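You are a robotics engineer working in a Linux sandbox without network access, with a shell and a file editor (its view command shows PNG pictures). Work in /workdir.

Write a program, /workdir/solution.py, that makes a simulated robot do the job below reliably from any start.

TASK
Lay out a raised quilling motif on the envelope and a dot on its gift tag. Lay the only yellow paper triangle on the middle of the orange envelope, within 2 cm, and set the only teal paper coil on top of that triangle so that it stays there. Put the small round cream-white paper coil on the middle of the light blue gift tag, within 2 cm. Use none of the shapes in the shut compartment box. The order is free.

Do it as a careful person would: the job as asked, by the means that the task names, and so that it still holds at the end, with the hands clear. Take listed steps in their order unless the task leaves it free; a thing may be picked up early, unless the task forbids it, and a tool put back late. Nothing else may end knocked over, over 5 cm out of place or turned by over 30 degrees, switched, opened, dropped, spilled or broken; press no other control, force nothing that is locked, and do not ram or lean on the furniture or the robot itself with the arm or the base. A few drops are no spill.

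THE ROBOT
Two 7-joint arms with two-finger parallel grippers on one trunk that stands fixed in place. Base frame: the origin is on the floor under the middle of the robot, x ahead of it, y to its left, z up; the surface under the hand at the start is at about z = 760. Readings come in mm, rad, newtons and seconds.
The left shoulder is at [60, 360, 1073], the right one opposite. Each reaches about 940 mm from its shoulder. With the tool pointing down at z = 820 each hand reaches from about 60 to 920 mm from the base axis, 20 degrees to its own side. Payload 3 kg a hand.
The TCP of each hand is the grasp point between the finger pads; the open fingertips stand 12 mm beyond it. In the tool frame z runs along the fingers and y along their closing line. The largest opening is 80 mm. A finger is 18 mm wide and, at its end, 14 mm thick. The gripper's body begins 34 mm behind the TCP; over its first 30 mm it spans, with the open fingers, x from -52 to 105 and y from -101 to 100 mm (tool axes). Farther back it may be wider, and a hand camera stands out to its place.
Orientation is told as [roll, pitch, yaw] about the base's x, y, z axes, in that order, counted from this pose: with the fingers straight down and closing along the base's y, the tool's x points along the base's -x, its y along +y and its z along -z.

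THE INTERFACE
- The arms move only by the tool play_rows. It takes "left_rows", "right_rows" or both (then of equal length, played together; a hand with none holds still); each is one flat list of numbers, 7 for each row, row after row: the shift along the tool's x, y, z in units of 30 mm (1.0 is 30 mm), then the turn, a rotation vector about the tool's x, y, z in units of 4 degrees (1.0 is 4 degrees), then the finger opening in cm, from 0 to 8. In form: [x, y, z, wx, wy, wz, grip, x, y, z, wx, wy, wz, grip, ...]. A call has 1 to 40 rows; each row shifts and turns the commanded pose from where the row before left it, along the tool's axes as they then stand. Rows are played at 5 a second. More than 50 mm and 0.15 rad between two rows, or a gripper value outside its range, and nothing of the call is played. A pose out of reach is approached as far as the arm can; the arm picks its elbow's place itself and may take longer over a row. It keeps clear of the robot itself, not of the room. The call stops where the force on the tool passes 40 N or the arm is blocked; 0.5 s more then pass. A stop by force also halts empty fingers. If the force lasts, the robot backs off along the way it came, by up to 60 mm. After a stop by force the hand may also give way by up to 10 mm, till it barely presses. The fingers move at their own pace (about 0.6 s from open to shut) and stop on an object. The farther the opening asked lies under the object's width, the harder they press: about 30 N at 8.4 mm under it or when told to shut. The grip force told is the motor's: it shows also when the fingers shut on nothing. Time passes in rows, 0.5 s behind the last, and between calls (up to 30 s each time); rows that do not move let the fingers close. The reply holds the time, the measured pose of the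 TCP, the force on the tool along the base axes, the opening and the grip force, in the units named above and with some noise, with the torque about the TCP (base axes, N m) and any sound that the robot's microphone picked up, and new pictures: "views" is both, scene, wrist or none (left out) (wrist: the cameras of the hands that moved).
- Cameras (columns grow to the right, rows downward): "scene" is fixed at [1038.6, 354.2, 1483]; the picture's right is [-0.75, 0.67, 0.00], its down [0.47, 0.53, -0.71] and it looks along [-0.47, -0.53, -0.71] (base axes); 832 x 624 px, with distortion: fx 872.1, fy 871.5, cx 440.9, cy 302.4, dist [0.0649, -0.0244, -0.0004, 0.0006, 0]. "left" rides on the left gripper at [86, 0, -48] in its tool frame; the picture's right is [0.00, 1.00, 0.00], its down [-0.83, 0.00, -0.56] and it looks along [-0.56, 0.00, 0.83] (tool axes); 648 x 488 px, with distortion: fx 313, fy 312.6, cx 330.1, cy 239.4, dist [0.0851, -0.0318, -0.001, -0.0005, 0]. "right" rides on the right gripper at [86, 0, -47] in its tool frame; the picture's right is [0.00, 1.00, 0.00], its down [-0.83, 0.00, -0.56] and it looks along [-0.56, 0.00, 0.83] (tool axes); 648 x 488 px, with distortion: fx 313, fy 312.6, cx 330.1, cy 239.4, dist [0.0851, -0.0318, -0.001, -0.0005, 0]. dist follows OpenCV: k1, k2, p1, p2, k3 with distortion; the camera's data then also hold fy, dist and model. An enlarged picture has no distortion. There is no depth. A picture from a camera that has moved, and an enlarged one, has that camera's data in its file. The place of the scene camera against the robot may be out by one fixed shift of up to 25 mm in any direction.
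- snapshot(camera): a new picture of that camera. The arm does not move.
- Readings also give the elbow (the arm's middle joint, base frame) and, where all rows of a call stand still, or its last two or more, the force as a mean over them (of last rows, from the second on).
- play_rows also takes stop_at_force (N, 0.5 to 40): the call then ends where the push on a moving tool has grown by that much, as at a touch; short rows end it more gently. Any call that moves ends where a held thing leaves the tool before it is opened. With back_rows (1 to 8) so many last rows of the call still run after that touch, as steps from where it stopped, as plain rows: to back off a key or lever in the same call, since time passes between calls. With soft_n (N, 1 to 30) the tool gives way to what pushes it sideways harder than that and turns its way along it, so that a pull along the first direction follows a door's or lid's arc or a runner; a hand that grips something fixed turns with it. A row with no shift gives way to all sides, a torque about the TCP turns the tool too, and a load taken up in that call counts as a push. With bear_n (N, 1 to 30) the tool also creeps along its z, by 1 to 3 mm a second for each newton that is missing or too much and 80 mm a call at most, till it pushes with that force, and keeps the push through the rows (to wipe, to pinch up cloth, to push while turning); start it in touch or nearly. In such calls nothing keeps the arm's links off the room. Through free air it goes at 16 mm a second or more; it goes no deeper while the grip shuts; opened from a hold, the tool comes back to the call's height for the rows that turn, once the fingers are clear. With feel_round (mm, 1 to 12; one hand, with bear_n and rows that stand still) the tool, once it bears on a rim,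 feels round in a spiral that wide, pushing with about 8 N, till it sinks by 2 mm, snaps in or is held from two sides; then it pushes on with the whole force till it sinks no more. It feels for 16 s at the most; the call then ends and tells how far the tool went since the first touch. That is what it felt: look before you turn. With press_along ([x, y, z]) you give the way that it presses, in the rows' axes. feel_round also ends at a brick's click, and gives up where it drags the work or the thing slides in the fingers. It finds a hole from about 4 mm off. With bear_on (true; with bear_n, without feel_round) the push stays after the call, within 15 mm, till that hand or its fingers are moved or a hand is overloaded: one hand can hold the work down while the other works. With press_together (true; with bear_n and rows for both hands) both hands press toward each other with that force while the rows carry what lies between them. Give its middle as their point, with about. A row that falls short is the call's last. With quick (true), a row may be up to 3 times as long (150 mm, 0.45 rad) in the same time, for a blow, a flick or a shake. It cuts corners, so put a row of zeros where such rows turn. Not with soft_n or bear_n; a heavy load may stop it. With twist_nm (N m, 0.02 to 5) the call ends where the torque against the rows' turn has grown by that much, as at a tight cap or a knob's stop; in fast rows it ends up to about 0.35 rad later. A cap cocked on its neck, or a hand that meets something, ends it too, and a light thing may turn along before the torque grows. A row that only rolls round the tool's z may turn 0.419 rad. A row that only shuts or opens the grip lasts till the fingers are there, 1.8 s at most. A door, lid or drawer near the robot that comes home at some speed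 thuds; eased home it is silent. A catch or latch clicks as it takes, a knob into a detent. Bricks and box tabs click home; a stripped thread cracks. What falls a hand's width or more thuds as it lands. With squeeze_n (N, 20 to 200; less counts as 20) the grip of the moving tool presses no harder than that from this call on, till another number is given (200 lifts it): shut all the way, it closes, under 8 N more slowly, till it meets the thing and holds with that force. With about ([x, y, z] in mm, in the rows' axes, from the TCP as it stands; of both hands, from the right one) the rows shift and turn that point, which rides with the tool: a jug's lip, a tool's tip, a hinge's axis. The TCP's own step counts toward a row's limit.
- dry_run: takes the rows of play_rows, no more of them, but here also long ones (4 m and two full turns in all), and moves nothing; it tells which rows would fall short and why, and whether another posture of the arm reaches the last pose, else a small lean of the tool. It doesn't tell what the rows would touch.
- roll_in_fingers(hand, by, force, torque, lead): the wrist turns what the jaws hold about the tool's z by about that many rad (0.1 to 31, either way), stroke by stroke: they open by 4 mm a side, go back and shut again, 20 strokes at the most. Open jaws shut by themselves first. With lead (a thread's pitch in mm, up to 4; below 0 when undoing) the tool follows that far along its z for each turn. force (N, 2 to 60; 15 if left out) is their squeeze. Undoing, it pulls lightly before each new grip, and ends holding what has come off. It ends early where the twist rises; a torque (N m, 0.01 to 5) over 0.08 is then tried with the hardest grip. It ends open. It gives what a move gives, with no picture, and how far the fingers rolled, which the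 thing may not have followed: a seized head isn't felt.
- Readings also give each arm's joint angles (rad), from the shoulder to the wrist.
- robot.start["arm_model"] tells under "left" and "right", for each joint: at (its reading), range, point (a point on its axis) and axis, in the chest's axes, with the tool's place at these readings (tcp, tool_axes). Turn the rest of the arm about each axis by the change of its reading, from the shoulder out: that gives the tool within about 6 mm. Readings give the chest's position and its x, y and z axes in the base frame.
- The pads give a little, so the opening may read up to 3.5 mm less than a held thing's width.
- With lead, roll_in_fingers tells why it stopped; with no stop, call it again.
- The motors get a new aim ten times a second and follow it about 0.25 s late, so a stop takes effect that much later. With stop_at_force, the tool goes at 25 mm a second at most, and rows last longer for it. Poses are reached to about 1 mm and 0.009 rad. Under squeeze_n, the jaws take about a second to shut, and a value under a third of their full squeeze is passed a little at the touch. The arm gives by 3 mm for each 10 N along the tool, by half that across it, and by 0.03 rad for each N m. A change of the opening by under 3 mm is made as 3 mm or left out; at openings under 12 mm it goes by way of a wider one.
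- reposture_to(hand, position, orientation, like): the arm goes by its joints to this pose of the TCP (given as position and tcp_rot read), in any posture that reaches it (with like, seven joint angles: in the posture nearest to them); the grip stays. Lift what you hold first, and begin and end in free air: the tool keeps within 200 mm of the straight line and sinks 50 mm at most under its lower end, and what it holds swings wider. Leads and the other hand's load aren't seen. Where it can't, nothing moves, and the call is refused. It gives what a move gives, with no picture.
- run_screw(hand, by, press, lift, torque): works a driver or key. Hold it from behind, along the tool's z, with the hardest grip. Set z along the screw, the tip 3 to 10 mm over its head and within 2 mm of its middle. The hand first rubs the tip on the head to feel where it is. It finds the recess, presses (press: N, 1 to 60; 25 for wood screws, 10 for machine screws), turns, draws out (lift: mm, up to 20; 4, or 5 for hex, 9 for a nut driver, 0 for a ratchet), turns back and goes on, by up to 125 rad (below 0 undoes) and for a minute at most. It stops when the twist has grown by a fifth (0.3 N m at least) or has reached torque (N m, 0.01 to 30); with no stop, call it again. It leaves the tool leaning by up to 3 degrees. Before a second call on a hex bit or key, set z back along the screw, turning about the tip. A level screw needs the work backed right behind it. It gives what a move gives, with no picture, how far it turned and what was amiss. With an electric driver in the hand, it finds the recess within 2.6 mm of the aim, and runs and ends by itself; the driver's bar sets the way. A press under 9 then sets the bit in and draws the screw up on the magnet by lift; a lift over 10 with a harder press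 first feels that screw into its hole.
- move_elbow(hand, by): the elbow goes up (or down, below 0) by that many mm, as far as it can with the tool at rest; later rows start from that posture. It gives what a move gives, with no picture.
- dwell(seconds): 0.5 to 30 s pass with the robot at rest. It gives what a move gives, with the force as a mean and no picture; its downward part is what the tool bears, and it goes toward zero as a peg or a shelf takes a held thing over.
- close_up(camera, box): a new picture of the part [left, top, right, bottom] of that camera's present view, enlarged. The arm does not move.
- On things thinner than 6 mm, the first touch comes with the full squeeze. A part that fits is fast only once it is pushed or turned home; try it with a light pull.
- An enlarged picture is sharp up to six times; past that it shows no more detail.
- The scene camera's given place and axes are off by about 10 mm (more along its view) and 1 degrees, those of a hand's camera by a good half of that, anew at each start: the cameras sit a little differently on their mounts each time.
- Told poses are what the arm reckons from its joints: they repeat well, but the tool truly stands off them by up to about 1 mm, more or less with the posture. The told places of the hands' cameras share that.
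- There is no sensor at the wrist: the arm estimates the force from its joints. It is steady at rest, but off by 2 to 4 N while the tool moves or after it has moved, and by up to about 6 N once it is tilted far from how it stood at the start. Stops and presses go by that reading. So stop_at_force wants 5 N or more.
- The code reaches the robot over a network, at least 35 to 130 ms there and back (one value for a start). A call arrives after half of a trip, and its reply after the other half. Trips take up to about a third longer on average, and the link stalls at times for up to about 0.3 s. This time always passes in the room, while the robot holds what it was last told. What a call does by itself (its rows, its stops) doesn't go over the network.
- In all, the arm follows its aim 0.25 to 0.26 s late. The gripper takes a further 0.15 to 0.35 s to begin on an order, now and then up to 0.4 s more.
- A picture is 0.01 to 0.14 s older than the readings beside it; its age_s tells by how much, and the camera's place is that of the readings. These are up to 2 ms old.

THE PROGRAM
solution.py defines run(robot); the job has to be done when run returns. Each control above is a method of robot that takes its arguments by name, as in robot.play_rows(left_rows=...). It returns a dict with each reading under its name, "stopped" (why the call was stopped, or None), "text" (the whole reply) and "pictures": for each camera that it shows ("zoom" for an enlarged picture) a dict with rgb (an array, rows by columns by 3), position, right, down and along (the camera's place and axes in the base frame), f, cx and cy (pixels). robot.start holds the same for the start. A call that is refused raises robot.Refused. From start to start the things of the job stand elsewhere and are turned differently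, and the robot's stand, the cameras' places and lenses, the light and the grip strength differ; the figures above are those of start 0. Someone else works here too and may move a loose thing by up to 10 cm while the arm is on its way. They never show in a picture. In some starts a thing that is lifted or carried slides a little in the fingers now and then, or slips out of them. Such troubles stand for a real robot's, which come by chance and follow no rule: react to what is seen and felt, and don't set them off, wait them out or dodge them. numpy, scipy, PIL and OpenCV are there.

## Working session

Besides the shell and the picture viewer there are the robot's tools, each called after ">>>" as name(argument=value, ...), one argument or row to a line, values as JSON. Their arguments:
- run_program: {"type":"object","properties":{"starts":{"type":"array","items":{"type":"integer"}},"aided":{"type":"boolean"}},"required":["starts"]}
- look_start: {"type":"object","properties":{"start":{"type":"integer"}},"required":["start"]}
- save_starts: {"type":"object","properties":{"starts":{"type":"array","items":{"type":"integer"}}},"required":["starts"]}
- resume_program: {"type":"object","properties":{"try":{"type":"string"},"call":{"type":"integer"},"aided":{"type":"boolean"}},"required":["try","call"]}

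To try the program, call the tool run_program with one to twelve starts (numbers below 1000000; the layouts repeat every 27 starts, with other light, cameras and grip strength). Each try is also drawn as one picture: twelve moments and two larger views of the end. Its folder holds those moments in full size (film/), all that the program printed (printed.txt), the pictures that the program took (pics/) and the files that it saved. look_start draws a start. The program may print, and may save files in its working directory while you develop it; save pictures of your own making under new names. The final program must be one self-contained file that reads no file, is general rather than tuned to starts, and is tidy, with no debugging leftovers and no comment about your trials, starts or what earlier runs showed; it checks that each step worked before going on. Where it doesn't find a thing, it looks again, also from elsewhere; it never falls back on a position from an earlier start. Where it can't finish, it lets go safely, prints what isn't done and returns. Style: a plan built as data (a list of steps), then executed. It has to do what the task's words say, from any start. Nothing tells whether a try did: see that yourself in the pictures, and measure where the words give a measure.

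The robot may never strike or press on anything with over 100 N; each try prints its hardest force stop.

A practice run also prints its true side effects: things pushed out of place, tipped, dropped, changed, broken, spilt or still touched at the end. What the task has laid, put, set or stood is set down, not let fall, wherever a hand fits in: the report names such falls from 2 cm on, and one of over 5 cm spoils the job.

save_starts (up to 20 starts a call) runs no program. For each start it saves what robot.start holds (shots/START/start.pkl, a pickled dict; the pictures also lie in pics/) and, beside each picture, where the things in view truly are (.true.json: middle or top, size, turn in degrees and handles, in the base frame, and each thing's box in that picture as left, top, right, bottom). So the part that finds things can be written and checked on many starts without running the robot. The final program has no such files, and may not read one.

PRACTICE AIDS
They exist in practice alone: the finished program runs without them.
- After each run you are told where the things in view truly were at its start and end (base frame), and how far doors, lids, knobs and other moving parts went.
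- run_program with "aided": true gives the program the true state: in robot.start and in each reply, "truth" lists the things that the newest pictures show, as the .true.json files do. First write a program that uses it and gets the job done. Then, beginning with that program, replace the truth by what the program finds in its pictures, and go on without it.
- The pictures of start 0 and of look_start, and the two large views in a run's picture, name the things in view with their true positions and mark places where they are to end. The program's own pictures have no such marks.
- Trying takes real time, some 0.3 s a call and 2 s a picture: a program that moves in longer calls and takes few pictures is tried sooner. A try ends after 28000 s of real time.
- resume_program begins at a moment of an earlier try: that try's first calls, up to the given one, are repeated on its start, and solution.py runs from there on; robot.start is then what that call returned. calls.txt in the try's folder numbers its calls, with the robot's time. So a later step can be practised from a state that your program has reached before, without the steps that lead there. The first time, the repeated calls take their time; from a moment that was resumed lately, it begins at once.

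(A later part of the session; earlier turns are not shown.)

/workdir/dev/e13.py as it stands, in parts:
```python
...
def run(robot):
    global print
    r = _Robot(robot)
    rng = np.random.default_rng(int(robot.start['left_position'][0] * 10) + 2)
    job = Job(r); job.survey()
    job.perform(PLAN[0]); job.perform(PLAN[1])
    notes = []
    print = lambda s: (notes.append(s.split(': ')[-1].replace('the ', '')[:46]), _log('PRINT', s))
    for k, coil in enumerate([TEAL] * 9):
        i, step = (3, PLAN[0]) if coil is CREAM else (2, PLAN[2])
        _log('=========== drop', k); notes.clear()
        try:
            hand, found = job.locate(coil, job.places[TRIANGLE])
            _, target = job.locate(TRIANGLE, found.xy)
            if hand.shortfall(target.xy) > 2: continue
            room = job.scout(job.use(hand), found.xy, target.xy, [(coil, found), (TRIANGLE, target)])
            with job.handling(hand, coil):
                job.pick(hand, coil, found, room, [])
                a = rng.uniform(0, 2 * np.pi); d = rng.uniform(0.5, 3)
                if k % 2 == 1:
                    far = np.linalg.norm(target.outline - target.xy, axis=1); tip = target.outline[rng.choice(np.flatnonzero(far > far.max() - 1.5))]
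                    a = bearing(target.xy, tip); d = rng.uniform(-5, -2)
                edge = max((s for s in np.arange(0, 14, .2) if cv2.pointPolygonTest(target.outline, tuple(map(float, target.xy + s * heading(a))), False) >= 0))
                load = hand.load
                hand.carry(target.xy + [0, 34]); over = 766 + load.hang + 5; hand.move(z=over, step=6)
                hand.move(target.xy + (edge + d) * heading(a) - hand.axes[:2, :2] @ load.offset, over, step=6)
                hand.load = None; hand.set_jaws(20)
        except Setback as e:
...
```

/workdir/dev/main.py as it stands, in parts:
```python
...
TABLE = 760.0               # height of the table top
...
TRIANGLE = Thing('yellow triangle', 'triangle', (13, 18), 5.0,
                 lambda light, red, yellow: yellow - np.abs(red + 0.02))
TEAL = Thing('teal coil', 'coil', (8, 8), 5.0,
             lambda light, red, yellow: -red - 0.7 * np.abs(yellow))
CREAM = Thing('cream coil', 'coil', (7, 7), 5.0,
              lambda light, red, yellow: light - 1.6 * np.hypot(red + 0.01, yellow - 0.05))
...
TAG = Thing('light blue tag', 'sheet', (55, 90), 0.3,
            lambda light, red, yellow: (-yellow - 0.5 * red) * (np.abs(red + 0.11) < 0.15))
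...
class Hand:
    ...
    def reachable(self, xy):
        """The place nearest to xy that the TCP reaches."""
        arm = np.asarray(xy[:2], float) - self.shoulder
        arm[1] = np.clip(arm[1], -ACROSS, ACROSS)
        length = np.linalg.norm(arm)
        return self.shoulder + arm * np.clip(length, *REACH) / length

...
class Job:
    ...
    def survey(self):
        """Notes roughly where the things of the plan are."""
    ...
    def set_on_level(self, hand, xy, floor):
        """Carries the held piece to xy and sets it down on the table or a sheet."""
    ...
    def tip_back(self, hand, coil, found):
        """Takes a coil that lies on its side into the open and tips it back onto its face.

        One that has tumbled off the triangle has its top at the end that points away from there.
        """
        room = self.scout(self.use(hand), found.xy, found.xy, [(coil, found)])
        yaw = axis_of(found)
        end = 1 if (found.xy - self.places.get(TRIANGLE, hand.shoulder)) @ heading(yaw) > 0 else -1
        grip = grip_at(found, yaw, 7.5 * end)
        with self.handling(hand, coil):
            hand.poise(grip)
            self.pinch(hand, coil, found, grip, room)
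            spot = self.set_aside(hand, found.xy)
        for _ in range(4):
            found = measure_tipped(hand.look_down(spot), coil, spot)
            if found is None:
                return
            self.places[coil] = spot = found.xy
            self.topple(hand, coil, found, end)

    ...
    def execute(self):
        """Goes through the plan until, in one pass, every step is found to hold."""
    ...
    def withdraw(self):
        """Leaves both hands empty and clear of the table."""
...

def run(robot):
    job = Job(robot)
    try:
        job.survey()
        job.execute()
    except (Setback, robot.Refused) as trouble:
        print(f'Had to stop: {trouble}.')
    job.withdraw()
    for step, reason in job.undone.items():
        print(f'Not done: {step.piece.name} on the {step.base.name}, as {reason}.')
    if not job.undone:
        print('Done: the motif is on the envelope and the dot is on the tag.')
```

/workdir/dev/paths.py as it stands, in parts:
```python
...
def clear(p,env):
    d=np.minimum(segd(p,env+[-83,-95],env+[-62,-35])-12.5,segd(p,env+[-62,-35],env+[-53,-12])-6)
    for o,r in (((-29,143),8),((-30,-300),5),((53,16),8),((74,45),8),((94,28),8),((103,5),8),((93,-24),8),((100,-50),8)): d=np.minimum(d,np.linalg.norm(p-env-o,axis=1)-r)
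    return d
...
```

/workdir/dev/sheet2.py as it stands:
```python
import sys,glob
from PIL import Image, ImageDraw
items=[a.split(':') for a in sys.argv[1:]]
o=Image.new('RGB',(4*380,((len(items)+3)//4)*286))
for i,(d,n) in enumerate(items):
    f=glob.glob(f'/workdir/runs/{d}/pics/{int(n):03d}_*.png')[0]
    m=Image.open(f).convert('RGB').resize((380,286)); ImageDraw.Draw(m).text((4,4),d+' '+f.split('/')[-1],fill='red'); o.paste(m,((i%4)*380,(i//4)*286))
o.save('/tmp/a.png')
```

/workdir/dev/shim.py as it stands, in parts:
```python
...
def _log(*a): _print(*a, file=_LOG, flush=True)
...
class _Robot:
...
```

```bash
cd /workdir && sed -n '/drop 6/,/drop 7/p' runs/053_start22/log.txt | sed -n '/fault \[ teal/,$p' | grep "measure_tipped\|topple\|tip_back\|PRINT\|\* teal" | cut -c1-140 | head -34; for s in 0 309 8 22; do grep -h "^topple\|^tip_back" runs/053_start$s/log.txt | cut -c1-2 | tr -d '\n' | sed 's/ti/| /g; s/to/p/g'; echo; done
```

```text
measure_tipped [view teal coil [760.7  43.3]] => S([763.6  40.7],761.0)
      * teal [763.0, 41.0, 766.0] -> [763.0, 41.0, 798.0] yaw 53.0 tilt 90
      * teal [763.0, 41.0, 798.0] -> [757.0, 40.0, 798.0] yaw 89.0 tilt 90
      * teal [757.0, 40.0, 798.0] -> [757.0, 40.0, 775.0] yaw 89.0 tilt 90
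      * teal [757.0, 40.0, 775.0] -> [741.0, 50.0, 774.0] yaw 89.0 tilt 90
      * teal [741.0, 50.0, 774.0] -> [735.0, 53.0, 775.0] yaw 89.0 tilt 90
      * teal [735.0, 53.0, 775.0] -> [735.0, 53.0, 771.0] yaw 89.0 tilt 90
      * teal [735.0, 53.0, 771.0] -> [735.0, 53.0, 769.0] yaw 89.0 tilt 90
      * teal [736.0, 53.0, 769.0] -> [735.0, 53.0, 774.0] yaw 90.0 tilt 90
      * teal [735.0, 53.0, 774.0] -> [749.0, 47.0, 775.0] yaw 90.0 tilt 90
      * teal [749.0, 47.0, 775.0] -> [756.0, 44.0, 775.0] yaw 90.0 tilt 90
      * teal [756.0, 44.0, 775.0] -> [757.0, 44.0, 798.0] yaw 90.0 tilt 90
      * teal [757.0, 44.0, 798.0] -> [763.0, 41.0, 798.0] yaw 90.0 tilt 90
      * teal [763.0, 41.0, 798.0] -> [763.0, 41.0, 772.0] yaw 90.0 tilt 90
      * teal [763.0, 41.0, 772.0] -> [764.0, 41.0, 769.0] yaw 90.0 tilt 90
      * teal [764.0, 41.0, 769.0] -> [763.0, 41.0, 765.0] yaw 90.0 tilt 90
tip_back [ left teal coil S([763.6  40.7],761.0)] RAISED Impasse('something lies where the teal coil is to go')
PRINT Setback: something lies where the teal coil is to go.
measure_tipped [view teal coil [770.7  40.3]] => S([764.2  40.2],761.0)
PRINT Checked: the teal coil lies on its side.
measure_tipped [view teal coil [764.2  40.2]] => S([764.1  40.5],761.0)
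      * teal [764.0, 41.0, 766.0] -> [763.0, 41.0, 798.0] yaw 90.0 tilt 90
      * teal [763.0, 41.0, 798.0] -> [703.0, 75.0, 798.0] yaw 90.0 tilt 90
      * teal [703.0, 75.0, 798.0] -> [704.0, 75.0, 774.0] yaw 90.0 tilt 90
      * teal [704.0, 75.0, 774.0] -> [731.0, 89.0, 765.0] yaw 90.0 tilt 90
tip_back [ left teal coil S([764.1  40.5],761.0)] RAISED Setback('the teal coil slipped out of the fingers')
PRINT Setback: the teal coil slipped out of the fingers.
measure_tipped [view teal coil [755.6  98.2]] => None
measure_tipped [view teal coil [732.4  88.3]] => S([732.   88.1],761.0)
      * teal [731.0, 88.0, 766.0] -> [731.0, 88.0, 775.0] yaw 90.0 tilt 90
      * teal [731.0, 88.0, 775.0] -> [717.0, 94.0, 775.0] yaw 90.0 tilt 90
      * teal [717.0, 94.0, 775.0] -> [704.0, 100.0, 775.0] yaw 90.0 tilt 90
      * teal [704.0, 100.0, 775.0] -> [704.0, 100.0, 772.0] yaw 90.0 tilt 90
      * teal [704.0, 100.0, 772.0] -> [704.0, 100.0, 764.0] yaw 90.0 tilt 90
pp| p| p| pp| pp| 
pp| ppp| pp| 
p| p| p| p| | ppp| 
p| pp| p| | | p| pp| 
```

```bash
cd /workdir && python3 - <<'E'
s=open('dev/main.py').read()
def rep(a,b):
    global s
    assert s.count(a)==1,(s.count(a),a)
    s=s.replace(a,b)
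rep("found.xy, found.xy, [(coil, found)])","found.xy, found.xy, known=[])")
open('dev/main.py','w').write(s)
s=open('dev/e13.py').read()
s=s.replace("[TEAL] * 9","[CREAM] * 5").replace("if k % 2 == 1:","if False:")
s=s.replace("        _log('=========== drop', k); notes.clear()\n","""        _log('=========== drop', k); notes.clear()
        job.__dict__.pop('set_aside', None)
        if k % 2:
            def on_tag(hand, place):
                spot = hand.reachable(job.places[TAG]); job.set_on_level(hand, spot, TABLE); return spot
            job.set_aside = on_tag
""")
open('dev/e14.py','w').write(s)
open('dev/e15.py','w').write('''

def run(robot):
    r = _Robot(robot); job = Job(r)
    for h in job.hands: h.opening = h.width
    job.survey(); job.laid |= {CREAM, TRIANGLE}
    job.places[TEAL] = job.released[TEAL] = np.array(_T['T'][2]['centre'][:2]); print('teal', _T['T'][2])
    job.execute(); job.withdraw(); print(job.undone, _T['T'][2])
''')
E
cat dev/main.py dev/shim.py dev/e15.py > solution.py
```

```text
(no output)
```

>>> resume_program(
  try="045_start309",
  call=187,
  aided=true,
)

```text
start 309: the program ran to its end; ended at 1176 s after 565 calls; force stops 0; side effects: none; picture: runs/054_start309/film.png
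truly, at the start (base frame, mm): quilled triangle middle [501.0, 205.0, 762.0], turned 119.0 degrees; gift envelope middle [650.0, 50.0, 760.0], turned -91.0 degrees; quilled coil middle [497.0, 288.0, 762.0], turned -30.0 degrees; quilled coil middle [428.0, -88.0, 762.0], turned 129.0 degrees; gift tag middle [605.0, -180.0, 760.0], turned 94.0 degrees; craft glue tip cap middle [620.0, -250.0, 767.0], turned -90.0 degrees; orange envelope flap middle [649.0, -34.0, 760.0], turned to -0.0 degrees (shut 0.0, open 178.0); craft glue bottle middle [578.0, -15.0, 772.0], turned -20.0 degrees; orange envelope end middle [649.0, -24.0, 761.0], turned to -0.6 degrees (shut 0.0, open 70.0); quilled triangle middle [621.0, 193.0, 762.0], turned -90.0 degrees; gift tag middle [690.0, -350.0, 760.0], turned -82.0 degrees; craft glue nozzle middle [593.0, 28.0, 772.0], turned -20.0 degrees; quilled triangle middle [750.0, 0.0, 763.0], turned -90.0 degrees; orange envelope end middle [651.0, 124.0, 760.0], turned to 0.1 degrees (shut 0.0, open 70.0); quilled triangle middle [743.0, 26.0, 762.0], turned -90.0 degrees; quilled triangle middle [703.0, 66.0, 762.0], turned -90.0 degrees
truly, at the end (base frame, mm): quilled triangle middle [640.0, 53.0, 764.0], turned 124.0 degrees; gift envelope middle [651.0, 50.0, 760.0], turned -91.0 degrees; quilled coil middle [656.0, 51.0, 765.0], turned -86.0 degrees; quilled coil middle [604.0, -181.0, 763.0], turned 130.0 degrees; gift tag middle [605.0, -180.0, 760.0], turned 95.0 degrees; green envelope end middle [596.0, -529.0, 760.0], turned to 0.1 degrees (shut 0.0, open 70.0); gift envelope middle [670.0, -525.0, 760.0], turned 3.0 degrees; craft glue tip cap middle [620.0, -250.0, 767.0], turned -90.0 degrees; gift tag middle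 [690.0, -350.0, 760.0], turned -82.0 degrees; green envelope end middle [744.0, -521.0, 761.0], turned to -0.6 degrees (shut 0.0, open 70.0); quilled triangle middle [621.0, 193.0, 762.0], turned -90.0 degrees
truly, parts that move: orange envelope flap turns from 0 (shut) to 178 (open) degrees: -0 at the start, -0 to -0 on the way, -0 at the end; orange envelope end turns from 0 (shut) to 70 (open) degrees: -0.6 at the start, -0.6 to -0.6 on the way, -0.6 at the end; orange envelope end turns from 0 (shut) to 70 (open) degrees: 0.1 at the start, 0 to 0.1 on the way, 0.1 at the end; green envelope end turns from 0 (shut) to 70 (open) degrees: 0.1 at the start, 0.1 to 0.1 on the way, 0.1 at the end; orange envelope end turns from 0 (shut) to 70 (open) degrees: 0.1 at the start, -0.6 to 0.1 on the way, -0.6 at the end; tweezer leg turns from 0 (shut) to 6 (open) degrees: -0 at the start, -0 to -0 on the way, -0 at the end; green envelope end turns from 0 (shut) to 70 (open) degrees: 0.1 at the start, 0.1 to 0.1 on the way, 0.1 at the end; green envelope end turns from 0 (shut) to 70 (open) degrees: -0.6 at the start, -0.6 to -0.6 on the way, -0.6 at the end
teal {'name': 'quilled coil', 'centre': [656.0, 51.0, 765.0], 'size': [8.0, 8.0, 5.0], 'yaw': -86.0, 'tilt': 34, 'foot_top_z': [761.0, 770.0]}
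Setback: the teal coil is no longer where it was.
Setback: the teal coil is no longer where it was.
Setback: the teal coil is no longer where it was.
Setback: the teal coil is no longer where it was.
Setback: the teal coil is no longer where it was.
Setback: the teal coil is no longer where it was.
Setback: the teal coil is no longer where it was.
Setback: the teal coil is no longer where it was.
Setback: the teal coil is no longer where it was.
Setback: the teal coil is no longer where it was.
Setback: the teal coil is no longer where it was.
Setback: the teal coil is no longer where it was.
Setback: the teal coil is no longer where it was.
Setback: the teal coil is no longer where it was.
Setback: the teal coil is no longer where it was.
Setback: the teal coil is no longer where it was.
Setback: the teal coil is no longer where it was.
Setback: the teal coil is no longer where it was.
Setback: the teal coil is no longer where it was.
Setback: the teal coil is no longer where it was.
Setback: the teal coil is no longer where it was.
Setback: the teal coil is no longer where it was.
Setback: the teal coil is no longer where it was.
Setback: the teal coil is no longer where it was.
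Setback: the teal coil is no longer where it was.
Setback: the teal coil is no longer where it was.
Setback: the teal coil is no longer where it was.
Setback: the teal coil is no longer where it was.
Setback: the teal coil is no longer where it was.
Setback: the teal coil is no longer where it was.
Setback: the teal coil is no longer where it was.
Setback: the teal coil is no longer where it was.
{Step(piece=Thing(name='teal coil', shape='coil', size=(8, 8), height=5.0, likeness=<function <lambda> at 0x7f8c0d4bede0>), base=Thing(name='yellow triangle', shape='triangle', size=(13, 18), height=5.0, likeness=<function <lambda> at 0x7f8c1dec0c20>), within=2.8): 'it has not been set down there'} {'name': 'quilled coil', 'centre': [656.0, 51.0, 765.0], 'size': [8.0, 8.0, 5.0], 'yaw': -86.0, 'tilt': 34, 'foot_top_z': [761.0, 770.0]}
```

```bash
cd /workdir && sed -n '/fault \[ teal/,$p' runs/054_start309/log.txt | grep -v "^    #" | cut -c1-130 | head -20; ls runs/054_start309/pics | grep zoom.png | tail -5 | tr '\n' ' '; python3 dev/sheet2.py $(ls runs/054_start309/pics | grep zoom.png | tail -5 | grep -o "^[0-9]*" | sed 's/^/054_start309:/')
```

```text
fault [ teal coil] => it has not been set down there
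measure [view teal coil [656.  51.] 30 761.00] => None
examine [view teal coil [656.  51.] 30] => None
measure_tipped [view teal coil [656.  51.]] => None
measure [view teal coil [656.  51.] 24 761.00] => S([656.6  51.7],761.0)
measure [view yellow triangle [656.6  51.7] 24 761.00] => S([641.   52.1],761.0)
examine [view teal coil [656.  51.] 24] => S([656.6  51.7],761.0)
measure [view teal coil [656.6  51.7] 10 761.00] => S([656.8  52.4],761.0)
measure [view teal coil [656.6  51.7] 10 766.00] => None
locate [ teal coil [641.1  51.7]] => [left S([656.8  52.4],761.0)]
measure [view yellow triangle [641.1  51.7] 30 761.00] => S([641.1  51.8],761.0)
examine [view yellow triangle [641.1  51.7] 30] => S([641.1  51.8],761.0)
locate [ yellow triangle [656.8  52.4]] => [left S([641.1  51.8],761.0)]
choose_grip [view teal coil S([656.8  52.4],761.0) []] => [0.15 0]
measure [view teal coil [656.8  52.4] 24 761.00] => None
pick [ left teal coil S([656.8  52.4],761.0)  []] RAISED Setback('the teal coil is no longer where it was')
carry_out [ teal coil []] RAISED Setback('the teal coil is no longer where it was')
fault [ teal coil] => it has not been set down there
measure [view teal coil [657.2  53.1] 30 761.00] => None
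examine [view teal coil [657.2  53.1] 30] => None
796_zoom.png 798_zoom.png 800_zoom.png 802_zoom.png 809_zoom.png 
```

View /tmp/a.png

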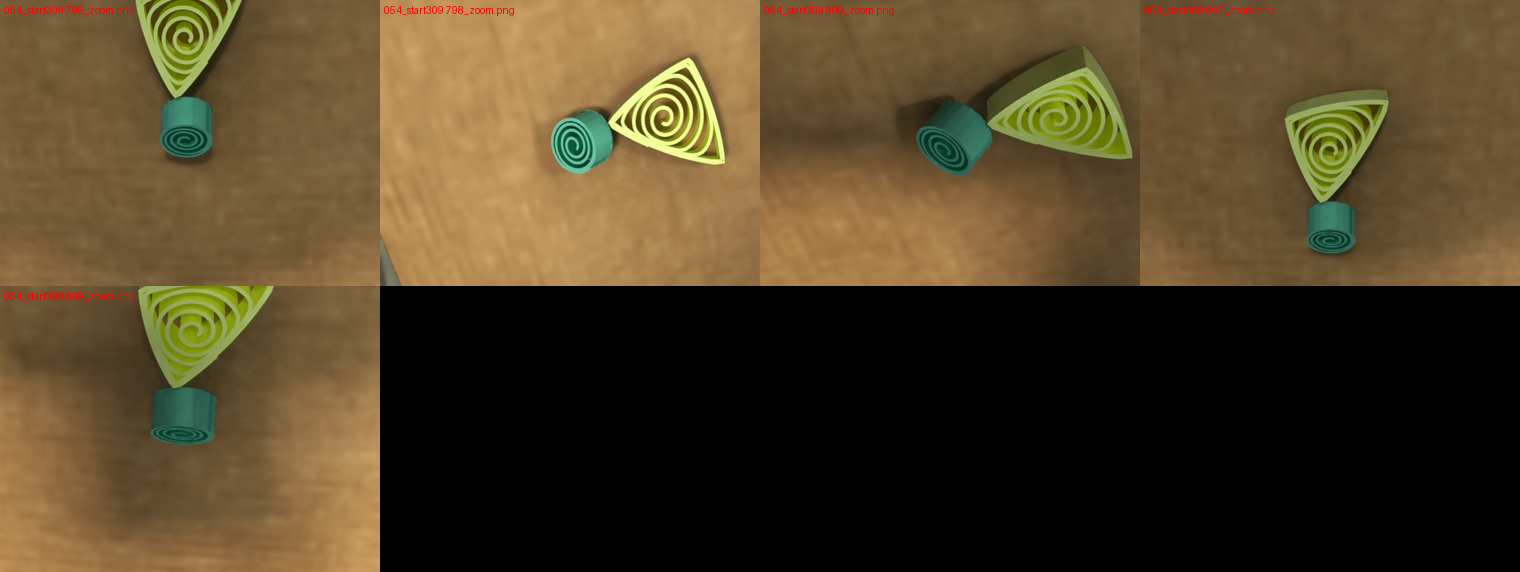

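```bash
cd /workdir; wc -l dev/main.py; sed -n 1,420p dev/main.py
```

```text
1041 dev/main.py
"""Lays a raised quilling motif on an envelope and a dot on its gift tag.

The hand cameras find everything. Each is first calibrated on the piece that its hand
goes for. A piece is measured from above, pinched, carried low along a free route and set
down by touch; then the result is measured, and the step is done anew if it doesn't hold.
Lengths are in mm and angles in rad; places are in the robot's base frame.
"""
from contextlib import contextmanager
from dataclasses import dataclass, replace
from itertools import product
from typing import Callable

import cv2
import numpy as np
from scipy import ndimage
from scipy.optimize import least_squares
from scipy.spatial.transform import Rotation

TABLE = 760.0               # height of the table top
TIP = 12.4                  # the fingertips stand this far beyond the TCP
TIP_GAP = 1.1               # they stay this far above what a gripped piece lies on
PAD = (18.0, 14.0)          # width and thickness of a fingertip
PINCH = 3.0                 # the jaws are asked to close this much under a piece's width
SKIM = TABLE + 10           # height of a carried piece's underside where the way is free
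BERTH = 38.0                # the way counts as free this far from anything that lies about
CLEAR = TABLE + 47          # TCP height at which the fingers clear what lies on the table
HOVER = TABLE + 52          # TCP height for the last look at a piece
STUDY = TABLE + 75          # TCP height for a close look
LOOKOUT = TABLE + 240       # TCP height for an overview
SHOULDER = (60.0, 360.0)    # of the left arm; the right one is opposite
REACH = (250.0, 795.0)      # of the TCP from its shoulder, seen from above
ACROSS = 580.0              # the TCP goes no farther sideways from its shoulder
FOLDED = 500.0              # nearer to its shoulder, a hand meets the table too hard to feel for it
YAW_LIMIT = 1.65            # over a quarter turn, so that every closing line is on offer
ATTEMPTS = 8                # for one step
ROUNDS = 4                  # through the whole plan

# Places (x, y on the hand's own side, yaw) from which a hand looks over the table.
LOOKOUTS = [(370, 200, 0), (600, 200, 0), (560, 0, 0), (480, 430, 0),
            (640, 120, -1.1), (640, 260, 1.1), (320, 60, 0)]
PARK = (450, 450)


@dataclass(frozen=True)
class Thing:
    """likeness maps (lightness, redness, yellowness) to a score that is high on the thing."""
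    name: str
    shape: str
    size: tuple
    height: float
    likeness: Callable


TRIANGLE = Thing('yellow triangle', 'triangle', (13, 18), 5.0,
                 lambda light, red, yellow: yellow - np.abs(red + 0.02))
TEAL = Thing('teal coil', 'coil', (8, 8), 5.0,
             lambda light, red, yellow: -red - 0.7 * np.abs(yellow))
CREAM = Thing('cream coil', 'coil', (7, 7), 5.0,
              lambda light, red, yellow: light - 1.6 * np.hypot(red + 0.01, yellow - 0.05))
ENVELOPE = Thing('orange envelope', 'sheet', (86, 195), 1.0,
                 lambda light, red, yellow: np.minimum(red, yellow + 0.05) * (yellow < 0.6))
TAG = Thing('light blue tag', 'sheet', (55, 90), 0.3,
            lambda light, red, yellow: (-yellow - 0.5 * red) * (np.abs(red + 0.11) < 0.15))


@dataclass(frozen=True)
class Step:
    """The piece is to lie on the base, at most `within` from its middle."""
    piece: Thing
    base: Thing
    within: float


PLAN = [Step(CREAM, TAG, within=12),
        Step(TRIANGLE, ENVELOPE, within=14),
        Step(TEAL, TRIANGLE, within=2.8)]


class Setback(Exception):
    """Something went wrong that another attempt may mend."""


class Impasse(Setback):
    """A setback that another attempt at the same step won't mend."""


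@dataclass
class Sighting:
    """Where a thing is: its middle, the height of its underside and its corner points."""
    xy: np.ndarray
    floor: float
    outline: np.ndarray
    tipped: bool = False    # a coil that lies on its side


@dataclass
class Grip:
    """TCP place and yaw for taking a piece, and the piece's width between the jaws."""
    xy: np.ndarray
    yaw: float
    width: float


@dataclass
class Load:
    """A held piece."""
    piece: Thing
    offset: np.ndarray      # of its middle, along the tool's x and y
    hang: float             # depth of its underside under the TCP
    refuge: np.ndarray      # where it can be put back
    room: Callable          # tells the free room along its way


def distance(a, b):
    return float(np.linalg.norm(np.subtract(a[:2], b[:2])))


def bearing(a, b):
    return np.arctan2(b[1] - a[1], b[0] - a[0])


def heading(yaw):
    return np.array([np.cos(yaw), np.sin(yaw)])


def tool_axes(roll, pitch, yaw):
    return Rotation.from_euler('xyz', [roll, pitch, yaw]).as_matrix() @ np.diag([-1.0, 1.0, -1.0])


# ---------------------------------------------------------------- pictures

def log_colours(rgb):
    """Lightness, redness and yellowness; the last two don't change with exposure or shade."""
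    red, green, blue = np.moveaxis(np.log(np.asarray(rgb, np.float32) + 3), -1, 0)
    return np.stack([(red + green + blue) / 3, red - green, green - blue])


def colour_cast(pictures):
    """The bare table's hue in a camera's overviews; all colours are counted from it."""
    _, red, yellow = np.mean([np.median(log_colours(picture['rgb'][40:280]), axis=(1, 2))
                              for picture in pictures], axis=0)
    return np.float32([0, red, yellow])[:, None, None]


@dataclass
class View:
    """A hand camera's picture with the tool's pose and the camera's mounting error."""
    picture: dict
    tcp: np.ndarray
    axes: np.ndarray
    mount: np.ndarray
    cast: np.ndarray

    @property
    def origin(self):
        return np.asarray(self.picture['position']) + self.axes @ self.mount[:3]

    def project(self, points):
        """Pixels (column, row) at which the points show."""
        camera = self.picture
        turn = Rotation.from_rotvec(self.axes @ self.mount[3:]).as_matrix()
        frame = turn @ np.column_stack([camera['right'], camera['down'], camera['along']])
        local = (np.asarray(points, float) - self.origin) @ frame
        depth = np.maximum(local[..., 2], 1e-3)
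        x = np.clip(local[..., 0] / depth, -1.4, 1.4)
        y = np.clip(local[..., 1] / depth, -1.1, 1.1)
        if camera.get('dist') is not None:
            k1, k2, p1, p2, k3 = camera['dist']
            r2 = x * x + y * y
            gain = 1 + r2 * (k1 + r2 * (k2 + r2 * k3))
            x, y = (x * gain + 2 * p1 * x * y + p2 * (r2 + 2 * x * x),
                    y * gain + 2 * p2 * x * y + p1 * (r2 + 2 * y * y))
        return np.stack([camera['cx'] + camera['f'] * x,
                         camera['cy'] + camera.get('fy', camera['f']) * y], -1)

    def relevel(self, xy, z, new_z):
        """Where the line of sight through (xy, z) is at the height new_z."""
        origin = self.origin
        return origin[:2] + (xy - origin[:2]) * (origin[2] - new_z) / (origin[2] - z)


class Map:
    """A square part of a view, laid flat on the level plane at height z."""

    def __init__(self, view, centre, half, step, z, past_fingers=False):
        count = int(half / step)
        self.step, self.cast = step, view.cast
        self.xy = centre[:2] + step * np.dstack(np.mgrid[-count:count + 1, -count:count + 1])
        pixels = view.project(np.dstack([self.xy, np.full(self.xy.shape[:2], z)])).astype(np.float32)
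        rgb = view.picture['rgb'].astype(np.float32)
        self.rgb = cv2.remap(rgb, pixels, None, cv2.INTER_LINEAR, borderMode=cv2.BORDER_REPLICATE)
        rows, columns = rgb.shape[:2]
        if not past_fingers:
            rows = min(rows, view.project(view.tcp + view.axes @ [PAD[0] / 2 + 4, 0, TIP + 4])[1])
        self.seen = (pixels >= 0).all(-1) & (pixels < [columns - 1, rows - 1]).all(-1)

    def colours(self, blur):
        return log_colours(cv2.GaussianBlur(self.rgb, (0, 0), blur / self.step)) - self.cast

    def backdrop(self, width):
        """The colours without the things that are small against that width."""
        rgb = cv2.medianBlur(self.rgb.astype(np.uint8), int(width / self.step) | 1)
        return log_colours(rgb) - self.cast

    def cells(self, xy):
        return np.round((xy - self.xy[0, 0]) / self.step).astype(np.int32)


def without_specks(mask, cells):
    return cv2.morphologyEx(mask.astype(np.uint8), cv2.MORPH_OPEN, np.ones((cells, cells), np.uint8))


def grown(mask, cells):
    return cv2.dilate(mask.astype(np.uint8), np.ones((2 * cells + 1,) * 2, np.uint8)) > 0


def find_spots(view, piece):
    """(cost, xy) of the spots in a wide view that have the piece's colour and size."""
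    flat = Map(view, view.tcp, 1.6 * (view.origin[2] - TABLE), 1.0, TABLE + piece.height / 2)
    colours = flat.colours(0.9)
    score = piece.likeness(*colours) - np.maximum(piece.likeness(*flat.backdrop(35)), 0)
    labels, _ = ndimage.label((score > 0.16) & flat.seen)
    spots = []
    for label, box in enumerate(ndimage.find_objects(labels), 1):
        blob = labels[box] == label
        peak = score[box][blob].max()
        core = blob & (score[box] > 0.45 * peak)
        if peak < 0.22 or not 12 <= core.sum() <= 500:
            continue
        points = flat.xy[box][core]
        size = 4 * np.sqrt(np.maximum(np.linalg.eigvalsh(np.cov(points.T)), 0.01))
        misfit = np.abs(np.log(size / np.add(piece.size, [0, 1])))
        if misfit[0] > 0.55 or misfit[1] > 0.65:
            continue
        around = tuple(slice(max(span.start - 18, 0), span.stop + 18) for span in box)
        ring = flat.seen[around] & ~grown(labels[around] == label, 4)
        ground = colours[(slice(None), *around)][:, ring]
        if ground.size == 0:
            continue
        unrest = np.percentile(np.abs(ground - np.median(ground, axis=1, keepdims=True)), 70, axis=1)
        cost = 2 * misfit.sum() + 4 * unrest.sum() + 3 * max(0.4 - peak, 0)
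        if piece is CREAM:
            _, red, yellow = np.median(colours[(slice(None), *box)][:, core], axis=1)
            if yellow < -0.08:
                continue
            cost += 10 * np.hypot(red + 0.01, yellow - 0.05)
        spots.append((cost, points.mean(0)))
    return spots


def find_sheets(view, sheet):
    """(cost, Sighting, is it wholly in view) of the patches in a wide view that may be the sheet.

    The light's hue varies over the table, so the patches are cut out at several levels.
    """
    flat = Map(view, view.tcp, 1.6 * (view.origin[2] - TABLE), 1.5, TABLE + sheet.height)
    score = sheet.likeness(*flat.colours(1.2))
    border = ~ndimage.binary_erosion(flat.seen, iterations=3)
    found = []
    for level in np.arange(0.06, 0.3, 0.03):
        labels, _ = ndimage.label(without_specks((score > level) & flat.seen, 5))
        areas = np.bincount(labels.ravel()) * flat.step ** 2
        for label in 1 + np.flatnonzero(np.abs(areas[1:] / np.prod(sheet.size) - 0.8) < 0.65):
            patch = labels == label
            ring = grown(patch, 6) & ~grown(patch, 2) & flat.seen
            if not ring.any() or np.median(score[patch]) - np.median(score[ring]) < 0.13:
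                continue
            rectangle = cv2.minAreaRect(flat.xy[patch].astype(np.float32))
            size = np.sort(rectangle[1]) + flat.step
            misfit, fill = np.abs(np.log(size / sheet.size)).max(), areas[label] / size.prod()
            whole = not (patch & border).any()
            if not whole or (misfit < 0.22 and fill > 0.75):
                sighting = Sighting(np.array(rectangle[0]), TABLE, cv2.boxPoints(rectangle))
                found.append((misfit + 1 - fill + (0 if whole else 1), sighting, whole))
    found.sort(key=lambda entry: entry[0])
    return [entry for index, entry in enumerate(found)
            if all(distance(entry[1].xy, better[1].xy) > sheet.size[0] for better in found[:index])]


def rough_places(view, thing):
    """(cost, xy) of whatever may be the thing in a wide view, the likeliest first."""
    if thing.shape == 'sheet':
        places = [(cost, sighting.xy) for cost, sighting, _ in find_sheets(view, thing)]
    else:
        places = find_spots(view, thing)
    return sorted(places, key=lambda place: place[0])


def measure_coil(view, coil, near, half, floor, least_score):
    """Finds the point that the edges of the coil's turns run round."""
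    flat = Map(view, near, half, 0.12, floor + coil.height, past_fingers=True)
    light = flat.colours(0.09)[0]
    slope = (cv2.Sobel(light, -1, 0, 1) + 1j * cv2.Sobel(light, -1, 1, 0)) / (8 * flat.step)
    edges = slope ** 2 / ((np.abs(slope) + 1e-6) * (np.abs(slope) + 0.15)) * flat.seen
    radius = coil.size[0] / 2
    count = int((radius + 0.3) / flat.step)
    arm = np.tensordot([1, 1j], np.mgrid[-count:count + 1, -count:count + 1] * flat.step, 1)
    disc = (np.abs(arm) > 0.7) & (np.abs(arm) < radius + 0.3)
    rings = disc * np.exp(2j * np.angle(arm)) / disc.sum()
    score = sum(cv2.filter2D(np.float32(part(edges)), -1, np.float32(part(rings)))
                for part in (np.real, np.imag))
    light, red, yellow = flat.colours(1.2)
    if coil is CREAM:
        score *= (np.abs(red) < 0.13) & (np.abs(yellow - 0.1) < 0.19)
    else:
        score *= coil.likeness(light, red, yellow) > 0.3
    best = np.unravel_index(np.argmax(score), score.shape)
    if score[best] < least_score:
        return None
    rim = radius * heading(np.linspace(0, 2 * np.pi, 72, endpoint=False)).T
    return Sighting(flat.xy[best], floor, flat.xy[best] + rim)


def measure_footprint(view, piece, near, half, floor):
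    """The footprint is what the silhouette covers at the piece's foot and at its top alike."""
    inside = True
    for z in (floor, floor + piece.height):
        flat = Map(view, near, half, 0.15, z, past_fingers=True)
        colours = flat.colours(0.25)
        score = piece.likeness(*colours)
        mask = without_specks((score > 0.22 + max(np.median(score), 0)) & flat.seen, 3)
        if not mask.any():
            return None
        under_coil = without_specks(TEAL.likeness(*colours) > 0.25, 3)
        labels, _ = ndimage.label(grown(mask | under_coil, 5))
        mask &= labels == 1 + np.argmax(np.bincount(labels[mask > 0])[1:])
        hull = cv2.fillConvexPoly(np.zeros_like(mask), cv2.convexHull(cv2.findNonZero(mask)), 1)
        inside = inside & (hull > 0)
    points = flat.xy[inside]
    if not 0.42 < len(points) * flat.step ** 2 / np.prod(piece.size) < 1.1:
        return None
    outline = cv2.convexHull(points.astype(np.float32))[:, 0]
    widths = np.ptp(outline @ heading(np.radians(np.arange(0, 180, 3))), axis=0)
    if np.abs(np.log([widths.min() / piece.size[0], widths.max() / piece.size[1]])).max() > 0.33:
        return None
    return Sighting(points.mean(0), floor, outline)


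def measure(view, piece, near, half, floor, least_score=0.27):
    """Measures a loose piece in an enlarged view, given the height of its underside."""
    if piece.shape == 'triangle':
        return measure_footprint(view, piece, near, half, floor)
    return measure_coil(view, piece, near, half, floor, least_score)


def floor_at(view, xy):
    """Height of the bare table or of the envelope, whichever is at that place."""
    ground = Map(view, xy, 18, 0.5, TABLE, past_fingers=True)
    on_envelope = np.mean(ENVELOPE.likeness(*ground.colours(0.5)) > 0.15) > 0.3
    return TABLE + ENVELOPE.height * on_envelope


def examine(view, piece, near, half):
    """Measures a loose piece in a steep, enlarged view, and makes out what it lies on."""
    floor = floor_at(view, near)
    found = measure(view, piece, near, half, floor, least_score=0.45)
    triangle = found and piece.shape == 'coil' and measure(view, TRIANGLE, found.xy, 24, floor)
    if triangle:
        raised = view.relevel(found.xy, floor + piece.height, floor + TRIANGLE.height + piece.height)
        if cv2.pointPolygonTest(triangle.outline, tuple(map(float, raised)), True) > -0.3:
            return Sighting(raised, floor + TRIANGLE.height, found.outline + raised - found.xy)
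    return found


def measure_tipped(view, coil, near):
    """Measures a coil from straight above, if it lies on its side."""
    floor = floor_at(view, near)
    found = measure_footprint(view, replace(coil, size=(6, 9)), near, 12, floor + 1.5)
    if found and grip_at(found, axis_of(found) + np.pi / 2, 0).width < coil.height + 1.5:
        return replace(found, floor=floor, tipped=True)
    return None


def axis_of(found):
    """The yaw of a tipped coil's axis, along which it is narrowest."""
    yaws = np.radians(np.arange(-90, 90))
    return yaws[np.argmin(np.ptp(found.outline @ heading(yaws), axis=0))]


def free_room(view, centre, half, known):
    """Returns a function that tells how far places are from whatever lies on the table.

    Sheets don't count, nor do the `known` (Thing, Sighting) pairs; what is out of view does.
    From close by, the hand's own shadows call for more slack in lightness.
    """
    step, slack, margin = (0.5, 1.7, 2) if view.tcp[2] < STUDY + 50 else (1.5, 1.0, 4)
    flat = Map(view, centre, half, step, TABLE + 3)
    colours = flat.colours(step)
    light, red, yellow = colours - flat.backdrop(70)
    tinted = (np.hypot(red, yellow) > 0.1) & (np.hypot(*colours[1:]) > 0.12)
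    odd = tinted | (light > 0.2 * slack) | (light < -0.4 * slack)
    harmless = np.zeros(odd.shape, np.uint8)
    for sheet in (ENVELOPE, TAG):
        like = sheet.likeness(*colours) > 0.12
        harmless |= like & grown(without_specks(like, int(20 / step)), int(15 / step))
    for thing, found in known:
        silhouette = np.vstack([view.relevel(found.outline, z, TABLE + 3)
                                for z in (found.floor, found.floor + thing.height)])
        hull = cv2.convexHull(flat.cells(silhouette)[:, ::-1].copy())
        covered = cv2.fillConvexPoly(np.zeros_like(harmless), hull, 1)
        harmless |= covered if thing.shape == 'sheet' else grown(covered, margin)
    odd &= ~grown(harmless, int(1 / step) + 1)
    clutter = without_specks(odd, int(1.5 / step) + 1) | ~flat.seen
    room = cv2.distanceTransform(1 - clutter, cv2.DIST_L2, 5) * step
    return lambda places: room[tuple(np.clip(flat.cells(places), 0, len(room) - 1).T)]


def grip_at(found, yaw, shift):
    """The grip across the piece at that yaw, `shift` ahead of its middle."""
    ahead, across = heading(yaw), heading(yaw + np.pi / 2)
    extent = (found.outline - found.xy) @ across
    middle = (extent.max() + extent.min()) / 2
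    return Grip(found.xy + shift * ahead + middle * across, yaw, np.ptp(extent))


def jaw_gap(width):
    return width + 12


def choose_grip(view, piece, found, failed_yaws):
```

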